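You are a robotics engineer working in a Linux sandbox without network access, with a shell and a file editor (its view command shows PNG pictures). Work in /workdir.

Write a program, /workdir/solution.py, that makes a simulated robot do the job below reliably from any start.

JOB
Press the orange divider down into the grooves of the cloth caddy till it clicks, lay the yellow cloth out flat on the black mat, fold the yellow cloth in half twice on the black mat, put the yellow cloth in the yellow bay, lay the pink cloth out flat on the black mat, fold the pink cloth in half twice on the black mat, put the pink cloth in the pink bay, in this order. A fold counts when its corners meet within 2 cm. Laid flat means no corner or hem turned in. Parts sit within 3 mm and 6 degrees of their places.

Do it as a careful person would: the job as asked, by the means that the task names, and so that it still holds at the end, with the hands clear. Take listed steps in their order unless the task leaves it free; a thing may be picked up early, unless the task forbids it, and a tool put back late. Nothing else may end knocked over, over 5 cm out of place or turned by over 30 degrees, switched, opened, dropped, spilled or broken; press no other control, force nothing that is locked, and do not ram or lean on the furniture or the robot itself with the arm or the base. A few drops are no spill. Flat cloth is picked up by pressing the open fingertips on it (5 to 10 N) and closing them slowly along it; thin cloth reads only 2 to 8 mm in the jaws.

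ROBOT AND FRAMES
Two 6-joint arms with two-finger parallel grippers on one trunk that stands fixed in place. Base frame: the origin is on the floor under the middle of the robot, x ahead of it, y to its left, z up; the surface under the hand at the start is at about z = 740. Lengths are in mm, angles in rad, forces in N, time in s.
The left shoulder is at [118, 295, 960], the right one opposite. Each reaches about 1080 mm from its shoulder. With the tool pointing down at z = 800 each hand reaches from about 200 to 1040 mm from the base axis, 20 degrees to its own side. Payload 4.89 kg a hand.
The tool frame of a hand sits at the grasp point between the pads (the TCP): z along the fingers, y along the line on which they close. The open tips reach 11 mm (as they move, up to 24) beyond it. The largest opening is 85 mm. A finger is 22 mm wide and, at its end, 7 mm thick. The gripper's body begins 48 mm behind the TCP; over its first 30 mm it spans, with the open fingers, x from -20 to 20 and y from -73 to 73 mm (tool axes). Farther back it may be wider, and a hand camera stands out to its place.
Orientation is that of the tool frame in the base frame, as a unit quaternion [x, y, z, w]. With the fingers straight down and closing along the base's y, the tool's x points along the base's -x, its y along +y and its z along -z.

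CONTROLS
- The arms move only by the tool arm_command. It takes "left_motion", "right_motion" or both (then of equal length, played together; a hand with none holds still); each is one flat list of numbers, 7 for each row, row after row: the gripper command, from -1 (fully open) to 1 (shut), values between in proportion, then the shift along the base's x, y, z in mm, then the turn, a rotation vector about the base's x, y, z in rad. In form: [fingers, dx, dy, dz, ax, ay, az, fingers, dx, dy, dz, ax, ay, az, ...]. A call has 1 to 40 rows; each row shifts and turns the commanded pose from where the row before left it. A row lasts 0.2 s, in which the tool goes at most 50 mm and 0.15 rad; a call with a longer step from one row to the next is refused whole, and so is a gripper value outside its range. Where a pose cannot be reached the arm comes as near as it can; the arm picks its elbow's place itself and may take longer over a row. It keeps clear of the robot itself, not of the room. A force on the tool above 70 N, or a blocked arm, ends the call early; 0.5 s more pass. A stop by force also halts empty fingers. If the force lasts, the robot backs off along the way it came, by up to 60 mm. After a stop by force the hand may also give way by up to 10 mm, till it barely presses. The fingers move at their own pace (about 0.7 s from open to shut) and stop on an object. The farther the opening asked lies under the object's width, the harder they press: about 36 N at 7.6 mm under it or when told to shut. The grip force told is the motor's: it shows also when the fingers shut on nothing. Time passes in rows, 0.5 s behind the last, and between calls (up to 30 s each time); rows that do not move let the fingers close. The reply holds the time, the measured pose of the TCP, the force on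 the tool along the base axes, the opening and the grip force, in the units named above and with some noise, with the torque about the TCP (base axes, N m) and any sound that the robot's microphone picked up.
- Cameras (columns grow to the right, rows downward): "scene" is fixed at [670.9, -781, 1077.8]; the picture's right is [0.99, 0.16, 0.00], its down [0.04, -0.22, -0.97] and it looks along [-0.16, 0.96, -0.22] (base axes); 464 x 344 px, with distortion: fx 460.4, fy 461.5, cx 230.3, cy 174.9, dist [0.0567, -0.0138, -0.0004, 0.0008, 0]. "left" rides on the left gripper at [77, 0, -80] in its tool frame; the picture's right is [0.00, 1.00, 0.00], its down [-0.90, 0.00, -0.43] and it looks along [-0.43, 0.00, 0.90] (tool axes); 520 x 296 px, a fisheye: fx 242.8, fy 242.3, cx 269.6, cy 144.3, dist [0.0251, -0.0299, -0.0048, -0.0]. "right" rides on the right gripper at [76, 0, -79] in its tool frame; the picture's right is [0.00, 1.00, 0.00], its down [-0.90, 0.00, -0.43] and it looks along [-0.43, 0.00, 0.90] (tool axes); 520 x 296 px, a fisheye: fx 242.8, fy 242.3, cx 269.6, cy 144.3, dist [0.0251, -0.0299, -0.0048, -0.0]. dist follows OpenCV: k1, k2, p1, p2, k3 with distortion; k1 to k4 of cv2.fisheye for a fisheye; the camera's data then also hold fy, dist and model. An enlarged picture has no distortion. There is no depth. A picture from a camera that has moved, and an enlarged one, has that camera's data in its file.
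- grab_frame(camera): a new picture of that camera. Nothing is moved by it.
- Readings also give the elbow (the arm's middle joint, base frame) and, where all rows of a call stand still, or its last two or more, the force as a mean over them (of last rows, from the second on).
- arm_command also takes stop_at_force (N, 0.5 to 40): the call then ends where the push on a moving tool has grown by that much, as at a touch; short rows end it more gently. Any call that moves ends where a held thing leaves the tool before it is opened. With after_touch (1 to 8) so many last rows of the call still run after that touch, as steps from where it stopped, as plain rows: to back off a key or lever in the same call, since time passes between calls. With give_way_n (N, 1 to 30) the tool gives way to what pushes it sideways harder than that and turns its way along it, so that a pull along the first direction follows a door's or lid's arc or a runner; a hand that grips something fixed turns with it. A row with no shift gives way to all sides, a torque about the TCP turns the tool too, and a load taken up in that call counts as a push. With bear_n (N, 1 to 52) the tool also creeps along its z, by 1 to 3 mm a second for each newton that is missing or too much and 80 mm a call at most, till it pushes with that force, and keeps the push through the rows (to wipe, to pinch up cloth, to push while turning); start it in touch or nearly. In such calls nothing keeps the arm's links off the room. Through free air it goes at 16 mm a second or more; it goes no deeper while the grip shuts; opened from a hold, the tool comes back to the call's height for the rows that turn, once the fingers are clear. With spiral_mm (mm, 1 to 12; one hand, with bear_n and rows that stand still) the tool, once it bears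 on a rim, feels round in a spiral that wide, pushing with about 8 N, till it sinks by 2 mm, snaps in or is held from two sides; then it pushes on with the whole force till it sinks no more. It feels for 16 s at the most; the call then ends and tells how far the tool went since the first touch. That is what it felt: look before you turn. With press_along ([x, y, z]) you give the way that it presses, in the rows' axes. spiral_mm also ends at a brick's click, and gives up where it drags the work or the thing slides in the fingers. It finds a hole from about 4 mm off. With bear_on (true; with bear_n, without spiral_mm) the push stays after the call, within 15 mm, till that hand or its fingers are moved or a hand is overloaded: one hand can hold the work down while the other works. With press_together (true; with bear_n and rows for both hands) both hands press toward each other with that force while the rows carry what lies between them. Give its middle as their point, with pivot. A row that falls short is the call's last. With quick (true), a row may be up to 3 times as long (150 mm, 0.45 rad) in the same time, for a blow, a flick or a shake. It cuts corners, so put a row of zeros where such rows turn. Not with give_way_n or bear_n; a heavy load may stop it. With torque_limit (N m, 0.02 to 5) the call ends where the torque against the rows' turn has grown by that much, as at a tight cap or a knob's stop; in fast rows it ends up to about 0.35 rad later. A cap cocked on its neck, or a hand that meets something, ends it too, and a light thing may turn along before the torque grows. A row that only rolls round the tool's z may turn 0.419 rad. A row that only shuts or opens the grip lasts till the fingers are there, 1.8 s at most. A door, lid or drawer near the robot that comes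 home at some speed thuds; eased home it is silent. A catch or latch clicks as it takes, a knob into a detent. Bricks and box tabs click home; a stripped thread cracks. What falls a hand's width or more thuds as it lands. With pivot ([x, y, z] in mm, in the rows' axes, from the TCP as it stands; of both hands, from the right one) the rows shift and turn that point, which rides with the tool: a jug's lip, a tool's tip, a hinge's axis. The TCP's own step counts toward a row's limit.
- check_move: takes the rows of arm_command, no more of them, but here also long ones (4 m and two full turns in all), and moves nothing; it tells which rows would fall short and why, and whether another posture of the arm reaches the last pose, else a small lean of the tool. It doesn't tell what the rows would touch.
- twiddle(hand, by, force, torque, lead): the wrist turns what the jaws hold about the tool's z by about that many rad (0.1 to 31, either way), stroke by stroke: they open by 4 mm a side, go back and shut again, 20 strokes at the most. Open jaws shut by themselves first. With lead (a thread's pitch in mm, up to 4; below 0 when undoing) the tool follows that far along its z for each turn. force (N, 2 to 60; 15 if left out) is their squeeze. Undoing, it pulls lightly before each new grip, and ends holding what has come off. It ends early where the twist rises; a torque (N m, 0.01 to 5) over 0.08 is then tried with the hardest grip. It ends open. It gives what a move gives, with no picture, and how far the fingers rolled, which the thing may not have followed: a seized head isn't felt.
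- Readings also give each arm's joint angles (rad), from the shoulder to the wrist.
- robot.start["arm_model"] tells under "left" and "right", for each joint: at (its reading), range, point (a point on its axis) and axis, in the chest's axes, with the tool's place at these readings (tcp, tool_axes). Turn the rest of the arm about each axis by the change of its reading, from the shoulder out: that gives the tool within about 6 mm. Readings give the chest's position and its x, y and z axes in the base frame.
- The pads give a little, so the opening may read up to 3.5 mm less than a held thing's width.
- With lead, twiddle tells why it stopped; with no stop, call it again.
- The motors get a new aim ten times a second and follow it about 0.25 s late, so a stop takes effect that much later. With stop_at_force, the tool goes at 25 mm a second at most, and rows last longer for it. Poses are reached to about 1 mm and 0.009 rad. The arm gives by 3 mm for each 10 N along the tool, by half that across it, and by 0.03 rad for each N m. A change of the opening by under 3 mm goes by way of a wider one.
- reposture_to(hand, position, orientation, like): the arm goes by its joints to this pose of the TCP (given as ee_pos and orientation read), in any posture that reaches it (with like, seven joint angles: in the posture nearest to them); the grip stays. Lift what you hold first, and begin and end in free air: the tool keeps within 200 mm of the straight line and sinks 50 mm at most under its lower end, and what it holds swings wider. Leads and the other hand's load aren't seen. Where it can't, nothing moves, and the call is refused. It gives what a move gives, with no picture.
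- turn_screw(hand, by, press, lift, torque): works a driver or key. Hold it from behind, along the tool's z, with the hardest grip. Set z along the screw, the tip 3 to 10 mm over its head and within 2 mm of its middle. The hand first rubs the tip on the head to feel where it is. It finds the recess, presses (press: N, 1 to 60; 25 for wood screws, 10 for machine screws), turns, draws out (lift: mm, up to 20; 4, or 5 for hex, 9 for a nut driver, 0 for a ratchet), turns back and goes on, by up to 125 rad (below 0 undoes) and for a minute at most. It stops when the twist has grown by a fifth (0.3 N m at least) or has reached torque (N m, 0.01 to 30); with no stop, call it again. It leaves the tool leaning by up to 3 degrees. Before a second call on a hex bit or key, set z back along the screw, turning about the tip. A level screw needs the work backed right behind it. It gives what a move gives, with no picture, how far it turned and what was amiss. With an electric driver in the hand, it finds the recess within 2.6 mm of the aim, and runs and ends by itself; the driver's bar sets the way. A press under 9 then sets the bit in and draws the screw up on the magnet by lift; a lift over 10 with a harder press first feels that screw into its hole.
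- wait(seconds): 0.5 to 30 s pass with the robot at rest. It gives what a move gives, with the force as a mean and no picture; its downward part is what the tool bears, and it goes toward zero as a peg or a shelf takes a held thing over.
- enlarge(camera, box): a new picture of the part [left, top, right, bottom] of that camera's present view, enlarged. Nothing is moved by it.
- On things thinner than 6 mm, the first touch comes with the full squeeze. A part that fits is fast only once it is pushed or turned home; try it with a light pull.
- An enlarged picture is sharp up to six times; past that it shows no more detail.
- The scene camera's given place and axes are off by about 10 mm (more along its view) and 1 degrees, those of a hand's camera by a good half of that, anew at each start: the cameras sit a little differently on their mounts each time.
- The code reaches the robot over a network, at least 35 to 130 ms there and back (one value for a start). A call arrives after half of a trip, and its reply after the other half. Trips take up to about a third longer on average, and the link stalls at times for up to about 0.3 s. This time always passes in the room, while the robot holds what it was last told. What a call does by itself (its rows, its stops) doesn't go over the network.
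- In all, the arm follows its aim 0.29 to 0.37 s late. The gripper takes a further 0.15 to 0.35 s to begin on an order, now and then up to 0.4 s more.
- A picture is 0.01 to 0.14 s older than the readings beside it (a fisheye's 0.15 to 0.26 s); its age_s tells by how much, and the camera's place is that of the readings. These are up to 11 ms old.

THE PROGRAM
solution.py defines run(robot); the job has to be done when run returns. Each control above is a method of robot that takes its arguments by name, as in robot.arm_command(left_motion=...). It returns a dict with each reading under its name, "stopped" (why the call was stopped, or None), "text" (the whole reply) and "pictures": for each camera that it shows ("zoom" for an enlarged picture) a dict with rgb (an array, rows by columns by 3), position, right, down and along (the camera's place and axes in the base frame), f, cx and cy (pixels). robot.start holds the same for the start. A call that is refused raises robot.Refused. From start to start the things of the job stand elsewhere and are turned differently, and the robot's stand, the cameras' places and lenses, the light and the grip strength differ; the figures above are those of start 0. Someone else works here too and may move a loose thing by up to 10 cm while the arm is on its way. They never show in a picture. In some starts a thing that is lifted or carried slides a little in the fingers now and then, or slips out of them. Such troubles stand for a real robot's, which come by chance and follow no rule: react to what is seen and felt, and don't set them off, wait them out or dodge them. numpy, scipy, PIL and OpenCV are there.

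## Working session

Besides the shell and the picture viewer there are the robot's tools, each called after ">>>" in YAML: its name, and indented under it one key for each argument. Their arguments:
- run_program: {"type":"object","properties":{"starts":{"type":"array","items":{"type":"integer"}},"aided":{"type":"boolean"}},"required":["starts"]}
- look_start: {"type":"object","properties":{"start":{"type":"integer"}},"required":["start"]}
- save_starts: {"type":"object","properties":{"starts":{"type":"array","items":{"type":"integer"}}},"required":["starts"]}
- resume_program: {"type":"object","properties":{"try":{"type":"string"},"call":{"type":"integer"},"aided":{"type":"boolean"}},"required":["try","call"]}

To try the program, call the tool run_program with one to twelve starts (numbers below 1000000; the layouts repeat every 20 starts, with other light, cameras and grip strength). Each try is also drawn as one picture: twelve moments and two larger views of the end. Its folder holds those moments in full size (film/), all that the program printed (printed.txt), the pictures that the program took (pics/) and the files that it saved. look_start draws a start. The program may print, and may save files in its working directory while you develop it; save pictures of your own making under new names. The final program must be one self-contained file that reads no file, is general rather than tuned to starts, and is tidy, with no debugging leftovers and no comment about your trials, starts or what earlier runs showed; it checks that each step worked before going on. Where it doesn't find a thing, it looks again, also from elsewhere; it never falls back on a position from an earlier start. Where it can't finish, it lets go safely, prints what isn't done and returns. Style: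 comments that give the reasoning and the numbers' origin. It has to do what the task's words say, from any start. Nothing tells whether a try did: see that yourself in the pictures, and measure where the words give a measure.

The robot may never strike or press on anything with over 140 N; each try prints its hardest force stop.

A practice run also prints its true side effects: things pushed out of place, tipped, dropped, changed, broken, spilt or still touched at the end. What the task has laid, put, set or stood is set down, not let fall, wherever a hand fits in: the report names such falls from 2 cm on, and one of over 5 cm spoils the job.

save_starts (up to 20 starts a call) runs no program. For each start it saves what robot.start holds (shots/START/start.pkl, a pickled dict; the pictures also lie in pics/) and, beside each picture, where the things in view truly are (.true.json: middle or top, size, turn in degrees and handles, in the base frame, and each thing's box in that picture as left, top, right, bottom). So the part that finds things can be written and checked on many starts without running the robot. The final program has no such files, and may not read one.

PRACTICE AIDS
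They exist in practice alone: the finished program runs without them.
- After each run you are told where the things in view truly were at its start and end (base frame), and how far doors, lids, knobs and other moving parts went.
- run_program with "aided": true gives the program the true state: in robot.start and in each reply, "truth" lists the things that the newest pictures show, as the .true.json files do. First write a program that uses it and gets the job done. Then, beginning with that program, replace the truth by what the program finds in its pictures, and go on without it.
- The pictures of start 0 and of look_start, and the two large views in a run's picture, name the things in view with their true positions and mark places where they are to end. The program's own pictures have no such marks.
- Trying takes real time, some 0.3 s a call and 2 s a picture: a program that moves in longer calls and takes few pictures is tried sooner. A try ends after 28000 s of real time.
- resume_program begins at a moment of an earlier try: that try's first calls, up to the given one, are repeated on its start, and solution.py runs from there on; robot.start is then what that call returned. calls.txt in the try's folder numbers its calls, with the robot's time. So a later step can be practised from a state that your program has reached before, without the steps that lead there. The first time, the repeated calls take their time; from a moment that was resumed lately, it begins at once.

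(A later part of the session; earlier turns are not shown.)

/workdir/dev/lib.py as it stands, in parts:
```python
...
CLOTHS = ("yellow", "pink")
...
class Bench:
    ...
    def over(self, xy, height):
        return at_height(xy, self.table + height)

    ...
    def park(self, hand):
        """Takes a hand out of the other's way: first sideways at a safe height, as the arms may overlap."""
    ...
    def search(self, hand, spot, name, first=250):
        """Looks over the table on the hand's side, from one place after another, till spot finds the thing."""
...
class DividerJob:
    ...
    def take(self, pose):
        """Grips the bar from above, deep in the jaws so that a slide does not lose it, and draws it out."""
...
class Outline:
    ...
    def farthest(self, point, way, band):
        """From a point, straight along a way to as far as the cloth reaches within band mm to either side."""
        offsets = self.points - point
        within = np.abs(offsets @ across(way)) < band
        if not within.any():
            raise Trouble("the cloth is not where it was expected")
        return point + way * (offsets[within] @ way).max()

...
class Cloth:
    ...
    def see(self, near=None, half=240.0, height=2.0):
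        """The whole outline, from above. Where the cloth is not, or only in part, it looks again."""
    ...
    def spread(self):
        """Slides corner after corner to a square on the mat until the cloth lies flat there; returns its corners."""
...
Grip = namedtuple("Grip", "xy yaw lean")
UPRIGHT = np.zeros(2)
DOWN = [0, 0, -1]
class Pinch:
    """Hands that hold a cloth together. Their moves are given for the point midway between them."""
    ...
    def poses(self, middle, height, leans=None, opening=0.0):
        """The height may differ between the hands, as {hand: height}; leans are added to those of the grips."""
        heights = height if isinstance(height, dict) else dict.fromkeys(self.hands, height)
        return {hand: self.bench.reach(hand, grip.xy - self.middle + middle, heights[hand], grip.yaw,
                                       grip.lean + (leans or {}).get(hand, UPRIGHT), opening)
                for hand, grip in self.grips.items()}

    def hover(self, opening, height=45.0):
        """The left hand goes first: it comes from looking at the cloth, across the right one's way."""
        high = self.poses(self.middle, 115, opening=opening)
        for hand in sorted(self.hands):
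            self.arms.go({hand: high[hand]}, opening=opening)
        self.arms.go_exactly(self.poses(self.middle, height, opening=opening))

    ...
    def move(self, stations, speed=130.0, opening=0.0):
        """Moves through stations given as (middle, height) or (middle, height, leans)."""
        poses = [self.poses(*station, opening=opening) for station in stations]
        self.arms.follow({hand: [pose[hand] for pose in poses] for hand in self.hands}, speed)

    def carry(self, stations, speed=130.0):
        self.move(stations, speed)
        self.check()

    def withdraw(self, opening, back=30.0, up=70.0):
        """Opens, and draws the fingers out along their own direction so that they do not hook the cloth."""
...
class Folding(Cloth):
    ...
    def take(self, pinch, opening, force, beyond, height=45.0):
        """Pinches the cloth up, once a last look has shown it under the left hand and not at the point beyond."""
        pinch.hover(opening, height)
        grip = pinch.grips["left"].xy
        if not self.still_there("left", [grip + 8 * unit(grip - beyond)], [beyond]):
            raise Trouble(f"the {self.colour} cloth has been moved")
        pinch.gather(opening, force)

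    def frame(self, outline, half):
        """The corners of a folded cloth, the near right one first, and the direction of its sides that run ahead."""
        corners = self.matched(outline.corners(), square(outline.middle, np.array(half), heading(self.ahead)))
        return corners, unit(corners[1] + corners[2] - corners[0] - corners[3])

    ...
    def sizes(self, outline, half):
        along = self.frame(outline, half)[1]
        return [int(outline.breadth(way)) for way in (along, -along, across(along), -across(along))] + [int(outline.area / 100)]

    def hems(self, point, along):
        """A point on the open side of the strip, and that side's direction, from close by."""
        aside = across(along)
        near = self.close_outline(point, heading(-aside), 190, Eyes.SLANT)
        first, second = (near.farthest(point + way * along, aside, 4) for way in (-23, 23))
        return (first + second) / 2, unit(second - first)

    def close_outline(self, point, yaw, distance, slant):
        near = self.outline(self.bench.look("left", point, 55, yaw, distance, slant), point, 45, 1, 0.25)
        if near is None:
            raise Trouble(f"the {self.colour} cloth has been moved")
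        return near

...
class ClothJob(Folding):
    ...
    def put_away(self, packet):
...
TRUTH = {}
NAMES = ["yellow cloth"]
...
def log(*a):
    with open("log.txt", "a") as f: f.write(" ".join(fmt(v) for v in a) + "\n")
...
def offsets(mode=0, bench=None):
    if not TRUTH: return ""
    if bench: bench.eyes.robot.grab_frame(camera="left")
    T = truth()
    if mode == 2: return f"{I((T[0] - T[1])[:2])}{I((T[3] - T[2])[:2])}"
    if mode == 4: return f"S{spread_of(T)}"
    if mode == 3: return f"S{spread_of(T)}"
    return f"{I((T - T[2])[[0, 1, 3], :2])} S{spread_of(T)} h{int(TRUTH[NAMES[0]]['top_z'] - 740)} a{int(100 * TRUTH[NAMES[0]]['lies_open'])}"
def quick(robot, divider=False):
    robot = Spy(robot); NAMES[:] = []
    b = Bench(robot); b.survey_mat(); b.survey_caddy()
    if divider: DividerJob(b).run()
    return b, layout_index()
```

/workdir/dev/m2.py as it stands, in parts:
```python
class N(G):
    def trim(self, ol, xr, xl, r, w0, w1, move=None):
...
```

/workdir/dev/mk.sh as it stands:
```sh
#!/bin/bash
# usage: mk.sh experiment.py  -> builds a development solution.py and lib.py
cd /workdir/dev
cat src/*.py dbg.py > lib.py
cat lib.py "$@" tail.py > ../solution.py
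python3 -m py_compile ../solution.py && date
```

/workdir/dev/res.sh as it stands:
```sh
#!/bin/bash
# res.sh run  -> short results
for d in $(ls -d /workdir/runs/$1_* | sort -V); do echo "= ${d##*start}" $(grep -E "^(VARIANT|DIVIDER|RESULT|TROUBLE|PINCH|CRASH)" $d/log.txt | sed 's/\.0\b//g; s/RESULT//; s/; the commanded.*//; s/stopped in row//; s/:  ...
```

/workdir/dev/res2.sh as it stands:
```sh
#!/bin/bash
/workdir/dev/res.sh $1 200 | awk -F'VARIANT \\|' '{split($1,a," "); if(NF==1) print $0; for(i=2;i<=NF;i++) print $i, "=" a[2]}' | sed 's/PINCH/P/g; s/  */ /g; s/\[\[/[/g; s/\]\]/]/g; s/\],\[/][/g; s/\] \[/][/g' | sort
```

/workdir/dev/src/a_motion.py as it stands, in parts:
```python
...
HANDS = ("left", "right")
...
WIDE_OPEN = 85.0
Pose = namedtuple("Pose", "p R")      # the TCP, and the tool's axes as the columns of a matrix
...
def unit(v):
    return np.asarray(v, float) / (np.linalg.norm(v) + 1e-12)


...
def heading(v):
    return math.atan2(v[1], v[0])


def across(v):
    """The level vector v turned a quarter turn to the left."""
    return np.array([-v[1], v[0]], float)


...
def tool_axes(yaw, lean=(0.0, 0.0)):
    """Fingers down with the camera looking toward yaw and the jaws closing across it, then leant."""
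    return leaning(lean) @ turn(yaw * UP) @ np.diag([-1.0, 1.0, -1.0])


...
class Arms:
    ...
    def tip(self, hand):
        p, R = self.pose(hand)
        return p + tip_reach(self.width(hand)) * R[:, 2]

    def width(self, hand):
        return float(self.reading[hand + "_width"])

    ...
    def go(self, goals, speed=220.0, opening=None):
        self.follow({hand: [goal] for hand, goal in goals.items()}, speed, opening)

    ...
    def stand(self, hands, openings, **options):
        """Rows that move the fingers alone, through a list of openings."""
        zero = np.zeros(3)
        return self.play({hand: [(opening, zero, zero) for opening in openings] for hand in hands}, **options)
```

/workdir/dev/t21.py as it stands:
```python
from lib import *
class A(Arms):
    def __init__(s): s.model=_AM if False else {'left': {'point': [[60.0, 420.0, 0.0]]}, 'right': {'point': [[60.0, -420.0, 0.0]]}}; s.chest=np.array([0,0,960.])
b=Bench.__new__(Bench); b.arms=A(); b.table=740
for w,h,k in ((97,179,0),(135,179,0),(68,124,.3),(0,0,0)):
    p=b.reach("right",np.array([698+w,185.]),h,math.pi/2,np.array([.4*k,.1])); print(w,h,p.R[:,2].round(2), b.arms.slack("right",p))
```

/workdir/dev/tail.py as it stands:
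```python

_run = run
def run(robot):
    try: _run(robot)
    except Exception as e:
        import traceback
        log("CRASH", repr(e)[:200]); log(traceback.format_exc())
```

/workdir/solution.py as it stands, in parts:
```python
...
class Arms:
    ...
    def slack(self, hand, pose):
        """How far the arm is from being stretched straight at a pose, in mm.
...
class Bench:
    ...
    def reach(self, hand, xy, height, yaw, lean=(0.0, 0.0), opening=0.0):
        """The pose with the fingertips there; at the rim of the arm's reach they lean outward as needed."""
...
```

View /workdir/dev/m.png

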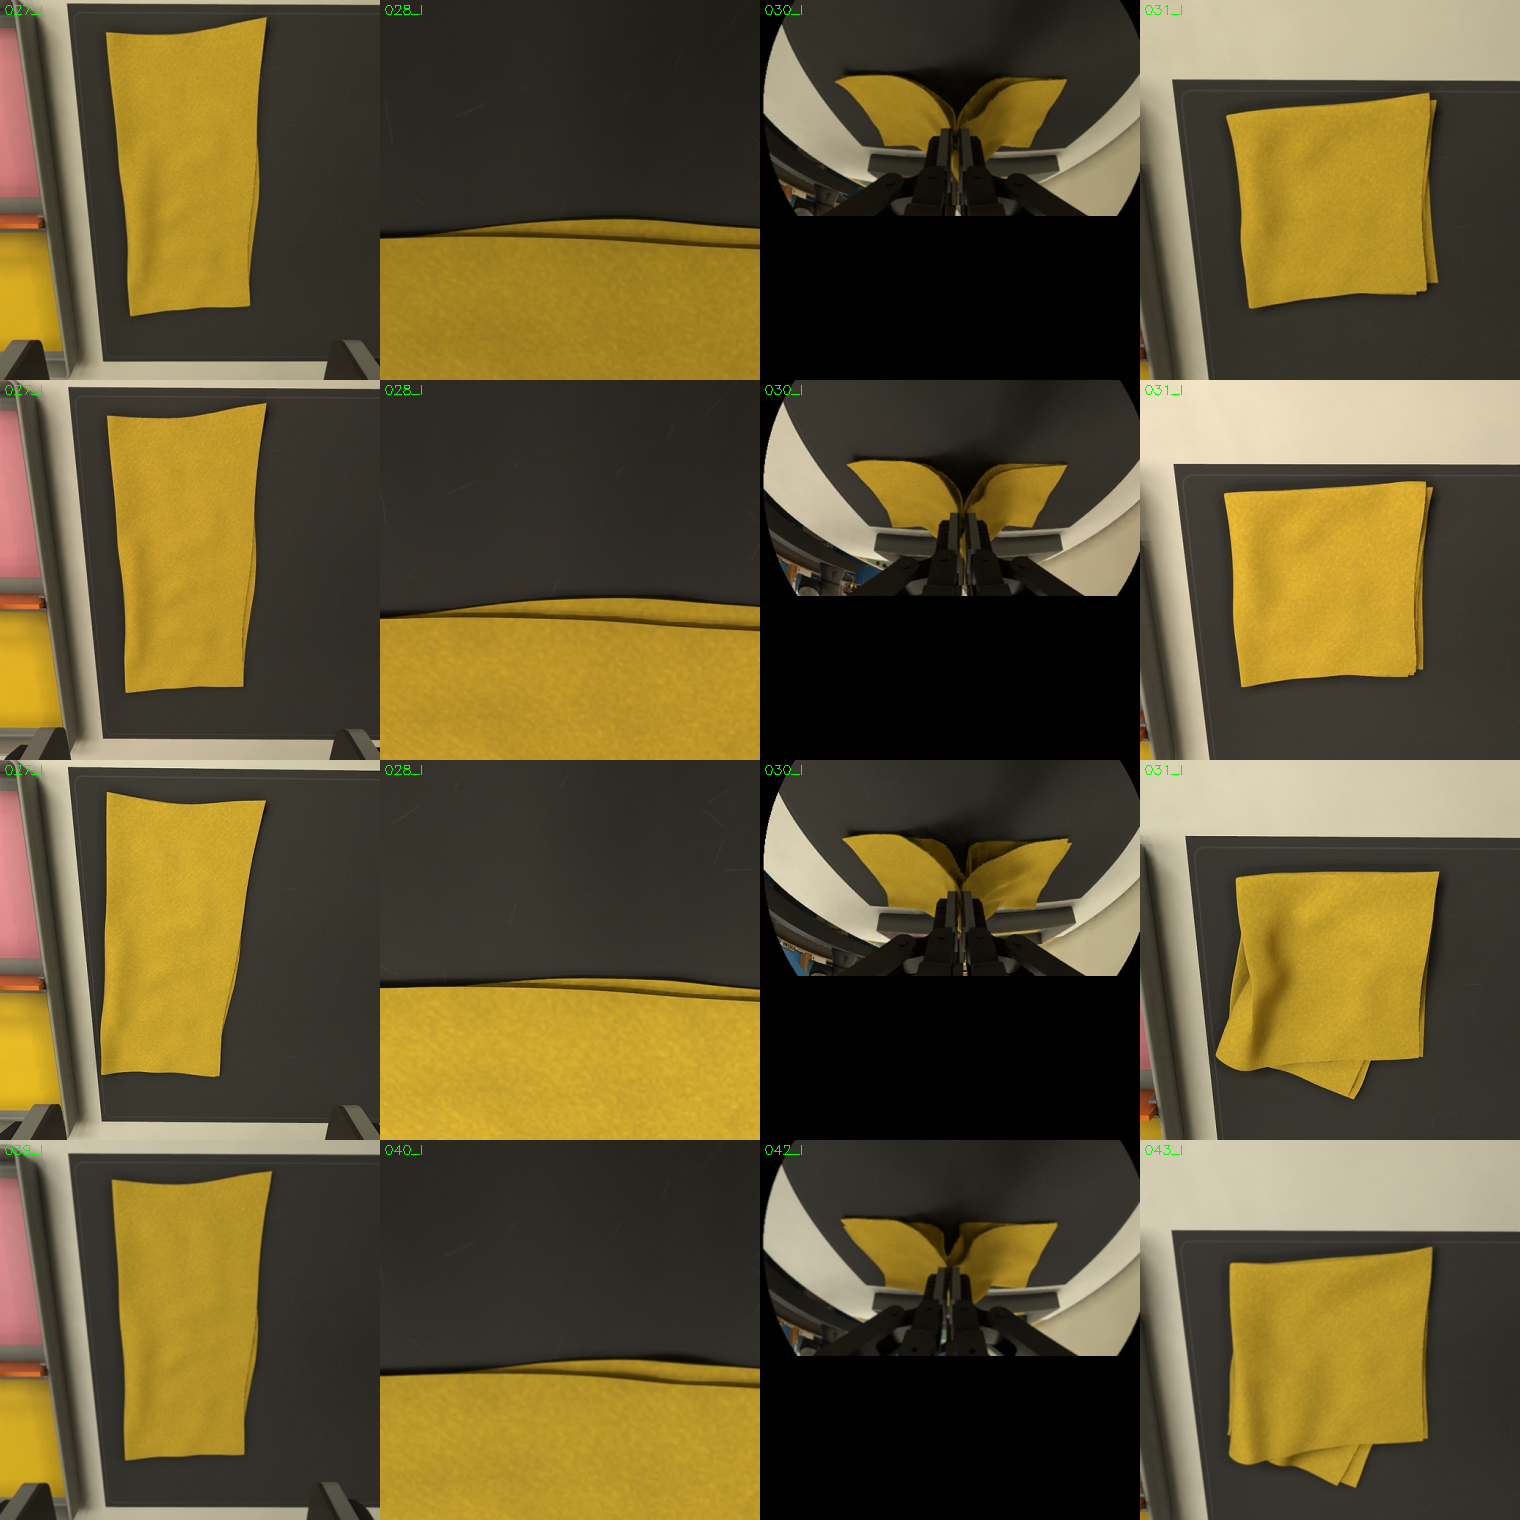

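```bash
cd /workdir/dev; cat > t22.py <<'E'
import re,glob,sys
rows=[]
for run in sys.argv[1:]:
  for d in sorted(glob.glob(f'/workdir/runs/{run}_*')):
    L=open(d+'/log.txt').read().split('\n'); st=0
    for l in L:
        if l.startswith('RESULT f1'): st=1; f1=re.sub(' ','',l[9:].split(']')[0]+l[9:].split(']')[1]); out=[]
        elif st==1 and l.startswith('PINCH'): st=2; out=[l.split()[1]]
        elif st==2 and (l.startswith('RESULT f2') or l.startswith('CRASH')):
            m=re.search(r'S\d+',l); rows.append((float(out[0]),'/'.join(out),m.group(0) if m else 'X',f1,d[-3:])); st=0
        elif st==2:
            m=re.search(r' L n=\d+ .*? w=([\d.-]+)',l)
            if m and m.group(1)!=out[-1] and float(m.group(1))<20: out.append(m.group(1))
print(' | '.join(' '.join(r[1:3])+(' '+r[3]+' '+r[4] if r[0]<3.3 else '') for r in sorted(rows)))
E
python3 t22.py 034 035 036 038; ./res2.sh 034 | cut -c1-170 | sed 's/flat [0-9]* //; s/ P [0-9.]* [0-9.]*//; s/ h[0-9]* a[0-9]*.*//' ; grep -n "^TR" e25.py
```

```text
0.0 X [-1,9[0,1 248 | 1.9 S21 [-1,6[-5,-4 270 | 2.4 S89 [-6,7[-1,5 287 | 2.8 S74 [-2,7[-2,6 290 | 2.8/1.9 S69 [7,7[3,-18 245 | 2.9/2.3/2.1 S41 [-3,7[-3,2 229 | 3.0/2.4/2.8 S17 [-4,6[1,2 229 | 3.1/2.7 S12 [-6,6[-5,2 270 | 3.2/2.9 S14 [-1,9[-1,2 281 | 3.2/3.3 S10 [-4,5[-4,0 262 | 3.3 S13 | 3.3/2.6 S12 | 3.3/2.7 S18 | 3.4/3.2 S20 | 3.5/3.1 S14 | 3.5/3.1 S29 | 3.5/3.3 S14 | 3.6/3.0 S13 | 3.6/3.2 S16 | 3.6/3.4 S11 | 3.6/3.4 S16 | 3.7 S16 | 3.7/3.3 S12 | 3.7/3.8/3.4 S18 | 3.7/3.9/3.2 S13 | 3.8/3.1/3.0 S12 | 3.8/3.3/2.7 S17 | 3.8/3.4 S17 | 3.8/3.7 S14 | 3.9/3.4 S13 | 3.9/3.4 S17 | 3.9/3.4 S24 | 3.9/3.6 S20 | 3.9/3.7 S15 | 4.0/3.0 S10 | 4.0/3.6 S12 | 4.0/3.6 S19 | 4.0/3.7 S17 | 4.0/3.8/3.2 S9 | 4.1/3.5/3.3 S11 | 4.1/3.7 S14 | 4.1/3.8/2.9 S11 | 4.1/3.8/3.1 S13 | 4.2 S18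 | 4.2/3.9/3.6 S21 | 4.3/3.8 S15 | 4.3/4.0 S20 | 4.3/4.1 S20 | 4.4/3.9 S16 | 4.4/4.0 S15 | 4.4/4.0 S15 | 4.4/4.0/3.6 S16 | 4.5 S13 | 4.5/4.1 S36 | 4.5/4.3 S18 | 4.6/4.0 S15 | 4.7/4.1 S16 | 4.7/4.2/4.1 S18 | 4.7/4.4/3.9 S15 | 4.9/4.4 S21 | 4.9/4.5 S13 | 4.9/4.8 S15 | 5.0/4.3/4.0 S20 | 5.0/4.4 S34 | 5.1/5.2 S14 | 5.3/4.5/2.7 S14 | 5.3/4.7 S15 | 5.9/5.3/4.7 S14
 T00 N00 C0 y f1 [-4,7][0,3] P 3.6 3.9 z [-28,15,2][-9,15,-1][8,11,10] f2 [-6,15][-1,6][-7,10] S16 20 P 5.1 bay [2,-6][-1,5][-7,6] S19 21 0.26 =220
 T00 N05 C1 p f1 [-4,6][-1,1] P 4.5 3.6 z [-20,18,0][-14,10,-3][4,5,6] f2 [-7,11][0,4][-4,7] S13 18 P 5.1 bay [-10,-2][-4,-1][-7,-6] S10 22 0.26 =220
 T01 N01 C1 y f1 [-3,6][0,3] CRASH Trouble('the right hand fell short of its goal') =221
 T02 N02 C2 y f1 [0,9][0,1] CRASH Trouble('the right hand fell short of its goal') =222
 T03 N03 C3 y f1 [-1,8][0,0] CRASH Trouble('the right hand fell short of its goal') =223
 T04 N04 C0 y f1 [-2,7][-2,2] CRASH Trouble('the right hand fell short of its goal') =224
 T05 N05 C1 y f1 [-4,6][-2,3] CRASH Trouble('the right hand fell short of its goal') =225
 T06 N06 C2 y f1 [-6,6][-2,3] CRASH Trouble('the right hand fell short of its goal') =226
 T07 N07 C3 y f1 [-2,7][-2,1] CRASH Trouble('the right hand fell short of its goal') =227
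 T08 N08 C0 y f1 [-3,8][-1,1] CRASH Trouble('the right hand fell short of its goal') =228
 T09 N02 C2 p f1 [-3,7][-3,2] P 2.9 2.2 tr [-3,-14][-6,-23] P 2.1 4.2 z [-16,-18,3][-14,9,0][3,-32,6] f2 [-28,-10][-2,9][-2,-32] S41 30 P 9.2 bay [5,-99]
 T09 N09 C1 y f1 [-4,6][1,2] P 3 2 tr [-7,-14][-3,-15] P 2.8 3.5 z [-39,11,4][-29,18,6][2,11,19] f2 [-14,10][-3,6][-13,4] S17 20 P 6.7 bay [-4,2][-6,6][-
 T10 N10 C2 y f1 [-5,5][-4,3] CRASH Trouble('the right hand fell short of its goal') =230
 T11 N04 C0 p f1 [-4,5][-3,2] P 3.4 4.8 z [-23,17,6][-14,10,3][11,6,11] f2 [-8,19][-2,10][-2,3] S20 15 P 3.4 bay [4,14][0,10][-6,-11] S27 35 0.22 =231
 T11 N11 C3 y f1 [-4,6][-1,1] P 4.3 3.3 z [-30,15,3][-11,14,-2][1,9,8] f2 [-8,19][-1,10][-4,8] S20 17 P 3.9 bay [1,-14][-1,6][-1,10] S24 40 0.23 =231
1:TR = [None, (-85, 85, 35, 32, 14), (-85, 85, 35, 32, 0, 0), (-85, 85, 25, 26, 0, 4), (-85, 85, 60, 32, 12), (-125, 35, 35, 32, 10), (-85, 85, 22, 32, 12),
```

```bash
cd /workdir/dev; sed -n 1,3p e25.py | cut -c1-400; cat >> t21.py <<'E'
for y,h,k in ((333,110,.2),(233,26,.7),(185,10,.7),(165,10,.7),(233,26,1.),(165,14,1.)):
    p=b.reach("right",np.array([558,y*1.]),h,0,np.array([-.15,-k])); print(y,h,k,p.R[:,2].round(2), b.arms.slack("right",p).round(), b.reach("left",np.array([836,y*1.]),h,0,np.array([0,-k])).R[:,2].round(2))
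for y,h in ((298,4),(405,160)): print(b.reach("right",np.array([558,y*1.]),h,0,np.array([-.15,0])).R[:,2].round(2))
E
python3 t21.py; grep -n -A22 "def trim" ../runs/034_start229/solution.py | cut -c1-190 | head -24
```

```text
TR = [None, (-85, 85, 35, 32, 14), (-85, 85, 35, 32, 0, 0), (-85, 85, 25, 26, 0, 4), (-85, 85, 60, 32, 12), (-125, 35, 35, 32, 10), (-85, 85, 22, 32, 12),
      (-125, 35, 30, 28, 0, 0), (-85, 85, 110, 32, 12), (-125, 125, 30, 28, 0, 6), (-85, 85, 5, 10, 10), None]
KN = [dict(drift=25), dict(drift=-25), dict(ahead=24), dict(ahead=-24), dict(high=12), dict(high=-12), dict(inset=21), dict(slack=8), dict(lean=.35), dict(lean=-.25), dict(yaw=.15), dict(yaw=-.15)]
97 179 [ 0.18  0.25 -0.95] 16.533637535368825
135 179 [ 0.27  0.31 -0.91] 17.036432403091908
68 124 [ 0.12  0.1  -0.99] 11.427605287850724
0 0 [ 0.   0.1 -1. ] 53.22689364467658
333 110 0.2 [ 0.03  0.07 -1.  ] 17.0 [ 0.   -0.2  -0.98]
233 26 0.7 [ 0.09 -0.37 -0.92] 20.0 [ 0.   -0.64 -0.76]
185 10 0.7 [ 0.   -0.49 -0.87] 17.0 [ 0.   -0.64 -0.76]
165 10 0.7 [-0.04 -0.55 -0.84] 12.0 [ 0.   -0.64 -0.76]
233 26 1.0 [ 0.23 -0.47 -0.85] 18.0 [ 0.   -0.84 -0.54]
165 14 1.0 [ 0.1  -0.64 -0.76] 12.0 [ 0.   -0.84 -0.54]
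[-0.15  0.   -0.99]
[ 0.06  0.34 -0.94]
1319:    def trim(self, ol, xr, xl, r, w0, w1, move=None):
1320-        a = self.arms
1321-        C, ex, ey = self.strip(ol); c = (C[0] + C[1]) / 2
1322-        p = Pinch(self.bench, {h: Grip(ol.farthest(c + x * ex, -ey, 10) + r * ey, heading(ex), UPRIGHT) for h, x in (("right", xr), ("left", xl))}); m = p.middle
1323-        p.hover(w0, 30); p.press(w0, 5, 3)
1324-        if move is None:
1325-            a.stand(HANDS, [w1], bear_n=5, press_along=DOWN); a.stand(HANDS, [w1] * 3, bear_n=5, press_along=DOWN); p.withdraw(w1)
1326-        else:
1327-            p.shut(5); self.loose(p, [(m, 6), (m - move * ey, 6)], 40); p.withdraw(22)
1328-        ol = self.see(ol.middle, 180); self.note("tr", 1)
1329-        return ol
1330-    def fold2(self, ol, drift=0, ahead=0, high=0, inset=13, slack=0, lean=0, yaw=0, pyaw=0):
1331-        a, b = self.arms, self.bench
1332-        C, ex, ey = self.strip(ol)
1333-        c, o = ol.farthest((C[0] + C[1]) / 2, -ey, 25), ol.farthest((C[2] + C[3]) / 2, ey, 25)
1334-        o, hx = self.hem(o, ex, ey); hy = across(hx)
1335-        p = Pinch(b, {"left": Grip(o - 9.2 * hy, heading(-hy), -.5 * hy), "right": Grip(c + inset * ey, heading(ey) + pyaw, .1 * ey)})
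1336-        p.hover(40, 30); p.press(40, 7); p.shut(7); m = p.middle
1337-        def P(d, h, k=0, u=1, y=0):
1338-            L, R = p.grips["left"], p.grips["right"]
1339-            return {"left": b.reach("left", L.xy + (d + k * ahead / 2) * ex + (y - u * slack) * ey, h + (h > 20) * u * high / 2, L.yaw + u * yaw, L.lean + .7 * k * ex + u * lean * ey),
1340-                    "right": b.reach("right", R.xy + (d - k * ahead / 2) * ex + y * ey, h - (h > 20) * u * high / 2, R.yaw + u * yaw, R.lean + .4 * k * ex)}
1341-        def run(st, v=130):
```

```bash
cd /workdir/dev; cat > n.py <<'E'
class X(ClothJob):
    def f1(self, corners, lean=0, shift=(0, 0), lead=0, early=False, trim=None):
        near, far = (corners[0] + corners[3]) / 2, (corners[1] + corners[2]) / 2
        along = unit(far - near); aside, yaw = across(along), heading(along)
        near = near + shift[0] * aside; far = far + shift[1] * aside
        pinch = Pinch(self.bench, {"right": Grip(near + 13 * along, yaw, UPRIGHT), "left": Grip(far - 12 * along, yaw, UPRIGHT)})
        self.take(pinch, 40.0, 7, far + 14 * along)
        start = pinch.middle
        pinch.carry([(start, 60)])
        pinch.grips["right"] = Grip(near + 10 * along - lead * aside + lead * lead / 550 * along, yaw, -0.15 * along)
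        end = start + ((self.place - start) @ aside - 113) * aside
        K = lambda k: dict.fromkeys(HANDS, -k * lean * aside)
        pinch.carry([(start + 32 * aside, 160), (end + 220 * aside, 160)])
        pinch.carry([(end + 148 * aside, 110, K(.3))] + ([(end + 100 * aside, 12)] if early else [(end + 48 * aside, 26, K(1))]), 100)
        pinch.grips["right"] = Grip(near + 10 * along, yaw, -0.15 * along)
        if lean:
            pinch.carry([(end - 10 * aside, 10, K(1))], 100); pinch.withdraw(26.0)
        else:
            pinch.carry([(end, 9)], 100)
            self.arms.stand(HANDS, [30.0]); pinch.move([(end, 5), (end - 40 * aside, 5)], 40, 30.0); pinch.withdraw(30.0)
        strip = self.see(end + 62 * aside, 180)
        log("RESULT f1", offsets(2), int(TRUTH[NAMES[0]]['top_z'] - 740))
        if trim:
            C, along = self.frame(strip, (150, 75)); aside = across(along)
            for x in trim[0]:
                p = Pinch(self.bench, {"left": Grip(strip.farthest((C[0] + C[1]) / 2 + x * along, -aside, 10) + trim[1] * aside, heading(along), UPRIGHT)})
                p.hover(30, 30); self.arms.go(p.poses(p.middle, 4, opening=30), 100)
                self.arms.stand(["left"], [30.] * 6, bear_n=5, press_along=DOWN); self.arms.stand(["left"], [trim[2]], bear_n=5, press_along=DOWN); p.withdraw(trim[2], 30, 10)
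            strip = self.see(end + 62 * aside, 180); log("RESULT tr", offsets(2))
        return strip
    def f2(self, strip, drift=0, ahead=0, inset=13, slack=0, top=165, early=False):
        for inside in (2, .5, -1):
            corners, along = self.frame(strip, (150, 75)); aside = across(along)
            crease = strip.farthest((corners[0] + corners[1]) / 2, -aside, 25)
            hem, hem_way = self.hems(strip.farthest((corners[2] + corners[3]) / 2, aside, 25), along)
            outward = across(hem_way)
            G = {"left": Grip(hem - (9.2 + inside) * outward, heading(-outward), -0.5 * outward), "right": Grip(crease + inset * aside, heading(aside), 0.1 * aside)}
            pinch = Pinch(self.bench, dict(G))
            try:
                self.take(pinch, 40.0, 7, hem + 12 * outward, 30)
                if self.arms.width("left") > 3.05 or inside < 0: break
            except Trouble as t: log("TROUBLE", t)
            self.arms.stand(HANDS, [45.], bear_n=5, press_along=DOWN); pinch.withdraw(45.); strip = self.see(strip.middle, 180); log("RESULT re", offsets(2))
        def station(way, height, tilt, back=0.0, y=0):
            return pinch.middle + way * along + y * aside, {"left": height, "right": height + tilt * self.TILT}, {"left": 0.7 * back * along, "right": 0.4 * back * along}
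        pinch.carry([station(0, 55, 0.3)])
        pinch.grips["left"] = G["left"]._replace(xy=G["left"].xy + ahead * along - (slack + ahead * ahead / 250) * aside)
        pinch.carry([station(0, 80, 0.5), station(32, top, 1), station(135, top, 1, 0, max(0, -drift))])
        pinch.carry([station(68, 110, 1, 0.3, abs(drift) / 2), station(20, 14, .5, 1, max(0, drift)) if early else station(-32, 26, 0.5, 1, max(0, drift)), station(-140, 10, 0, 1, max(0, drift))], 100)
        pinch.withdraw(26.0)
        packet = self.see(pinch.middle - 80 * along + max(0, drift) * aside, 130, 4)
        log("RESULT f2", offsets(), self.sizes(packet, (75, 75))[0])
        return packet
    def sq(self, packet, mode):
        along = self.frame(packet, (75, 75))[1]; out = unit(along + across(along))
        stack = self.close_outline(packet.tip(out, 5) - 15 * out, -1.0, 200, 0.15).tip(out, 25)
        p = Pinch(self.bench, {"left": Grip(stack - self.HOLD * out, heading(-out), UPRIGHT)})
        self.take(p, WIDE_OPEN, 9, stack + 6 * out)
        S = lambda *rows: [(p.middle + w * out, h, {"left": k * out}) for w, h, k in rows]
        p.carry(S(*[((0, 50, .3), (30, 45, .6), (70, 5, .6)), ((-11, 54, 0), (-45, 125, 0), (-107, 190, 0), (-60, 130, .3), (10, 55, .6), (70, 5, .6))][mode]), 100)
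        p.withdraw(30., 35, 30); self.arms.stand(["left"], [0.])
        p.move(S((70, 60, .45))); p.move(S((70, 3, .45)), 40); p.move(S((70, 80, .45)), 100)
        packet = self.see(packet.middle + 70 * out, 130, 4); log("RESULT sq", offsets(), self.sizes(packet, (75, 75))[0])
        return packet
E
cat > e30.py <<'E'
F1 = [dict(lean=.7), dict(shift=(8, 5)), dict(lead=25), dict(early=True), dict(trim=((-120, 0), 30, 20.)), dict(lead=-25)]
F2 = [dict(drift=40), dict(drift=-40), dict(ahead=20), dict(ahead=-20), dict(slack=-3), dict(slack=8), dict(early=True), dict(top=185)]
def run(robot):
    b, k = quick(robot)
    for n, colour in enumerate(CLOTHS):
        NAMES[:] = [colour + " cloth"]
        f = X(b, colour); u = (k + 3 * n) % 6; v = (k + 12 * n) // 3; q = (k + n) % 2
        log("VARIANT |", f"A{u} B{v} Q{q}", colour[0])
        p = f.sq(f.f2(f.f1(f.spread(), **F1[u]), **F2[v]), q)
        if n == 0: f.put_away(p)
    b.park("left"); b.arms.go({"right": Pose(b.over([400, -700], 260), tool_axes(-1.5))})
E
./mk.sh n.py e30.py
```

```text
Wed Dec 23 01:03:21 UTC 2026
```

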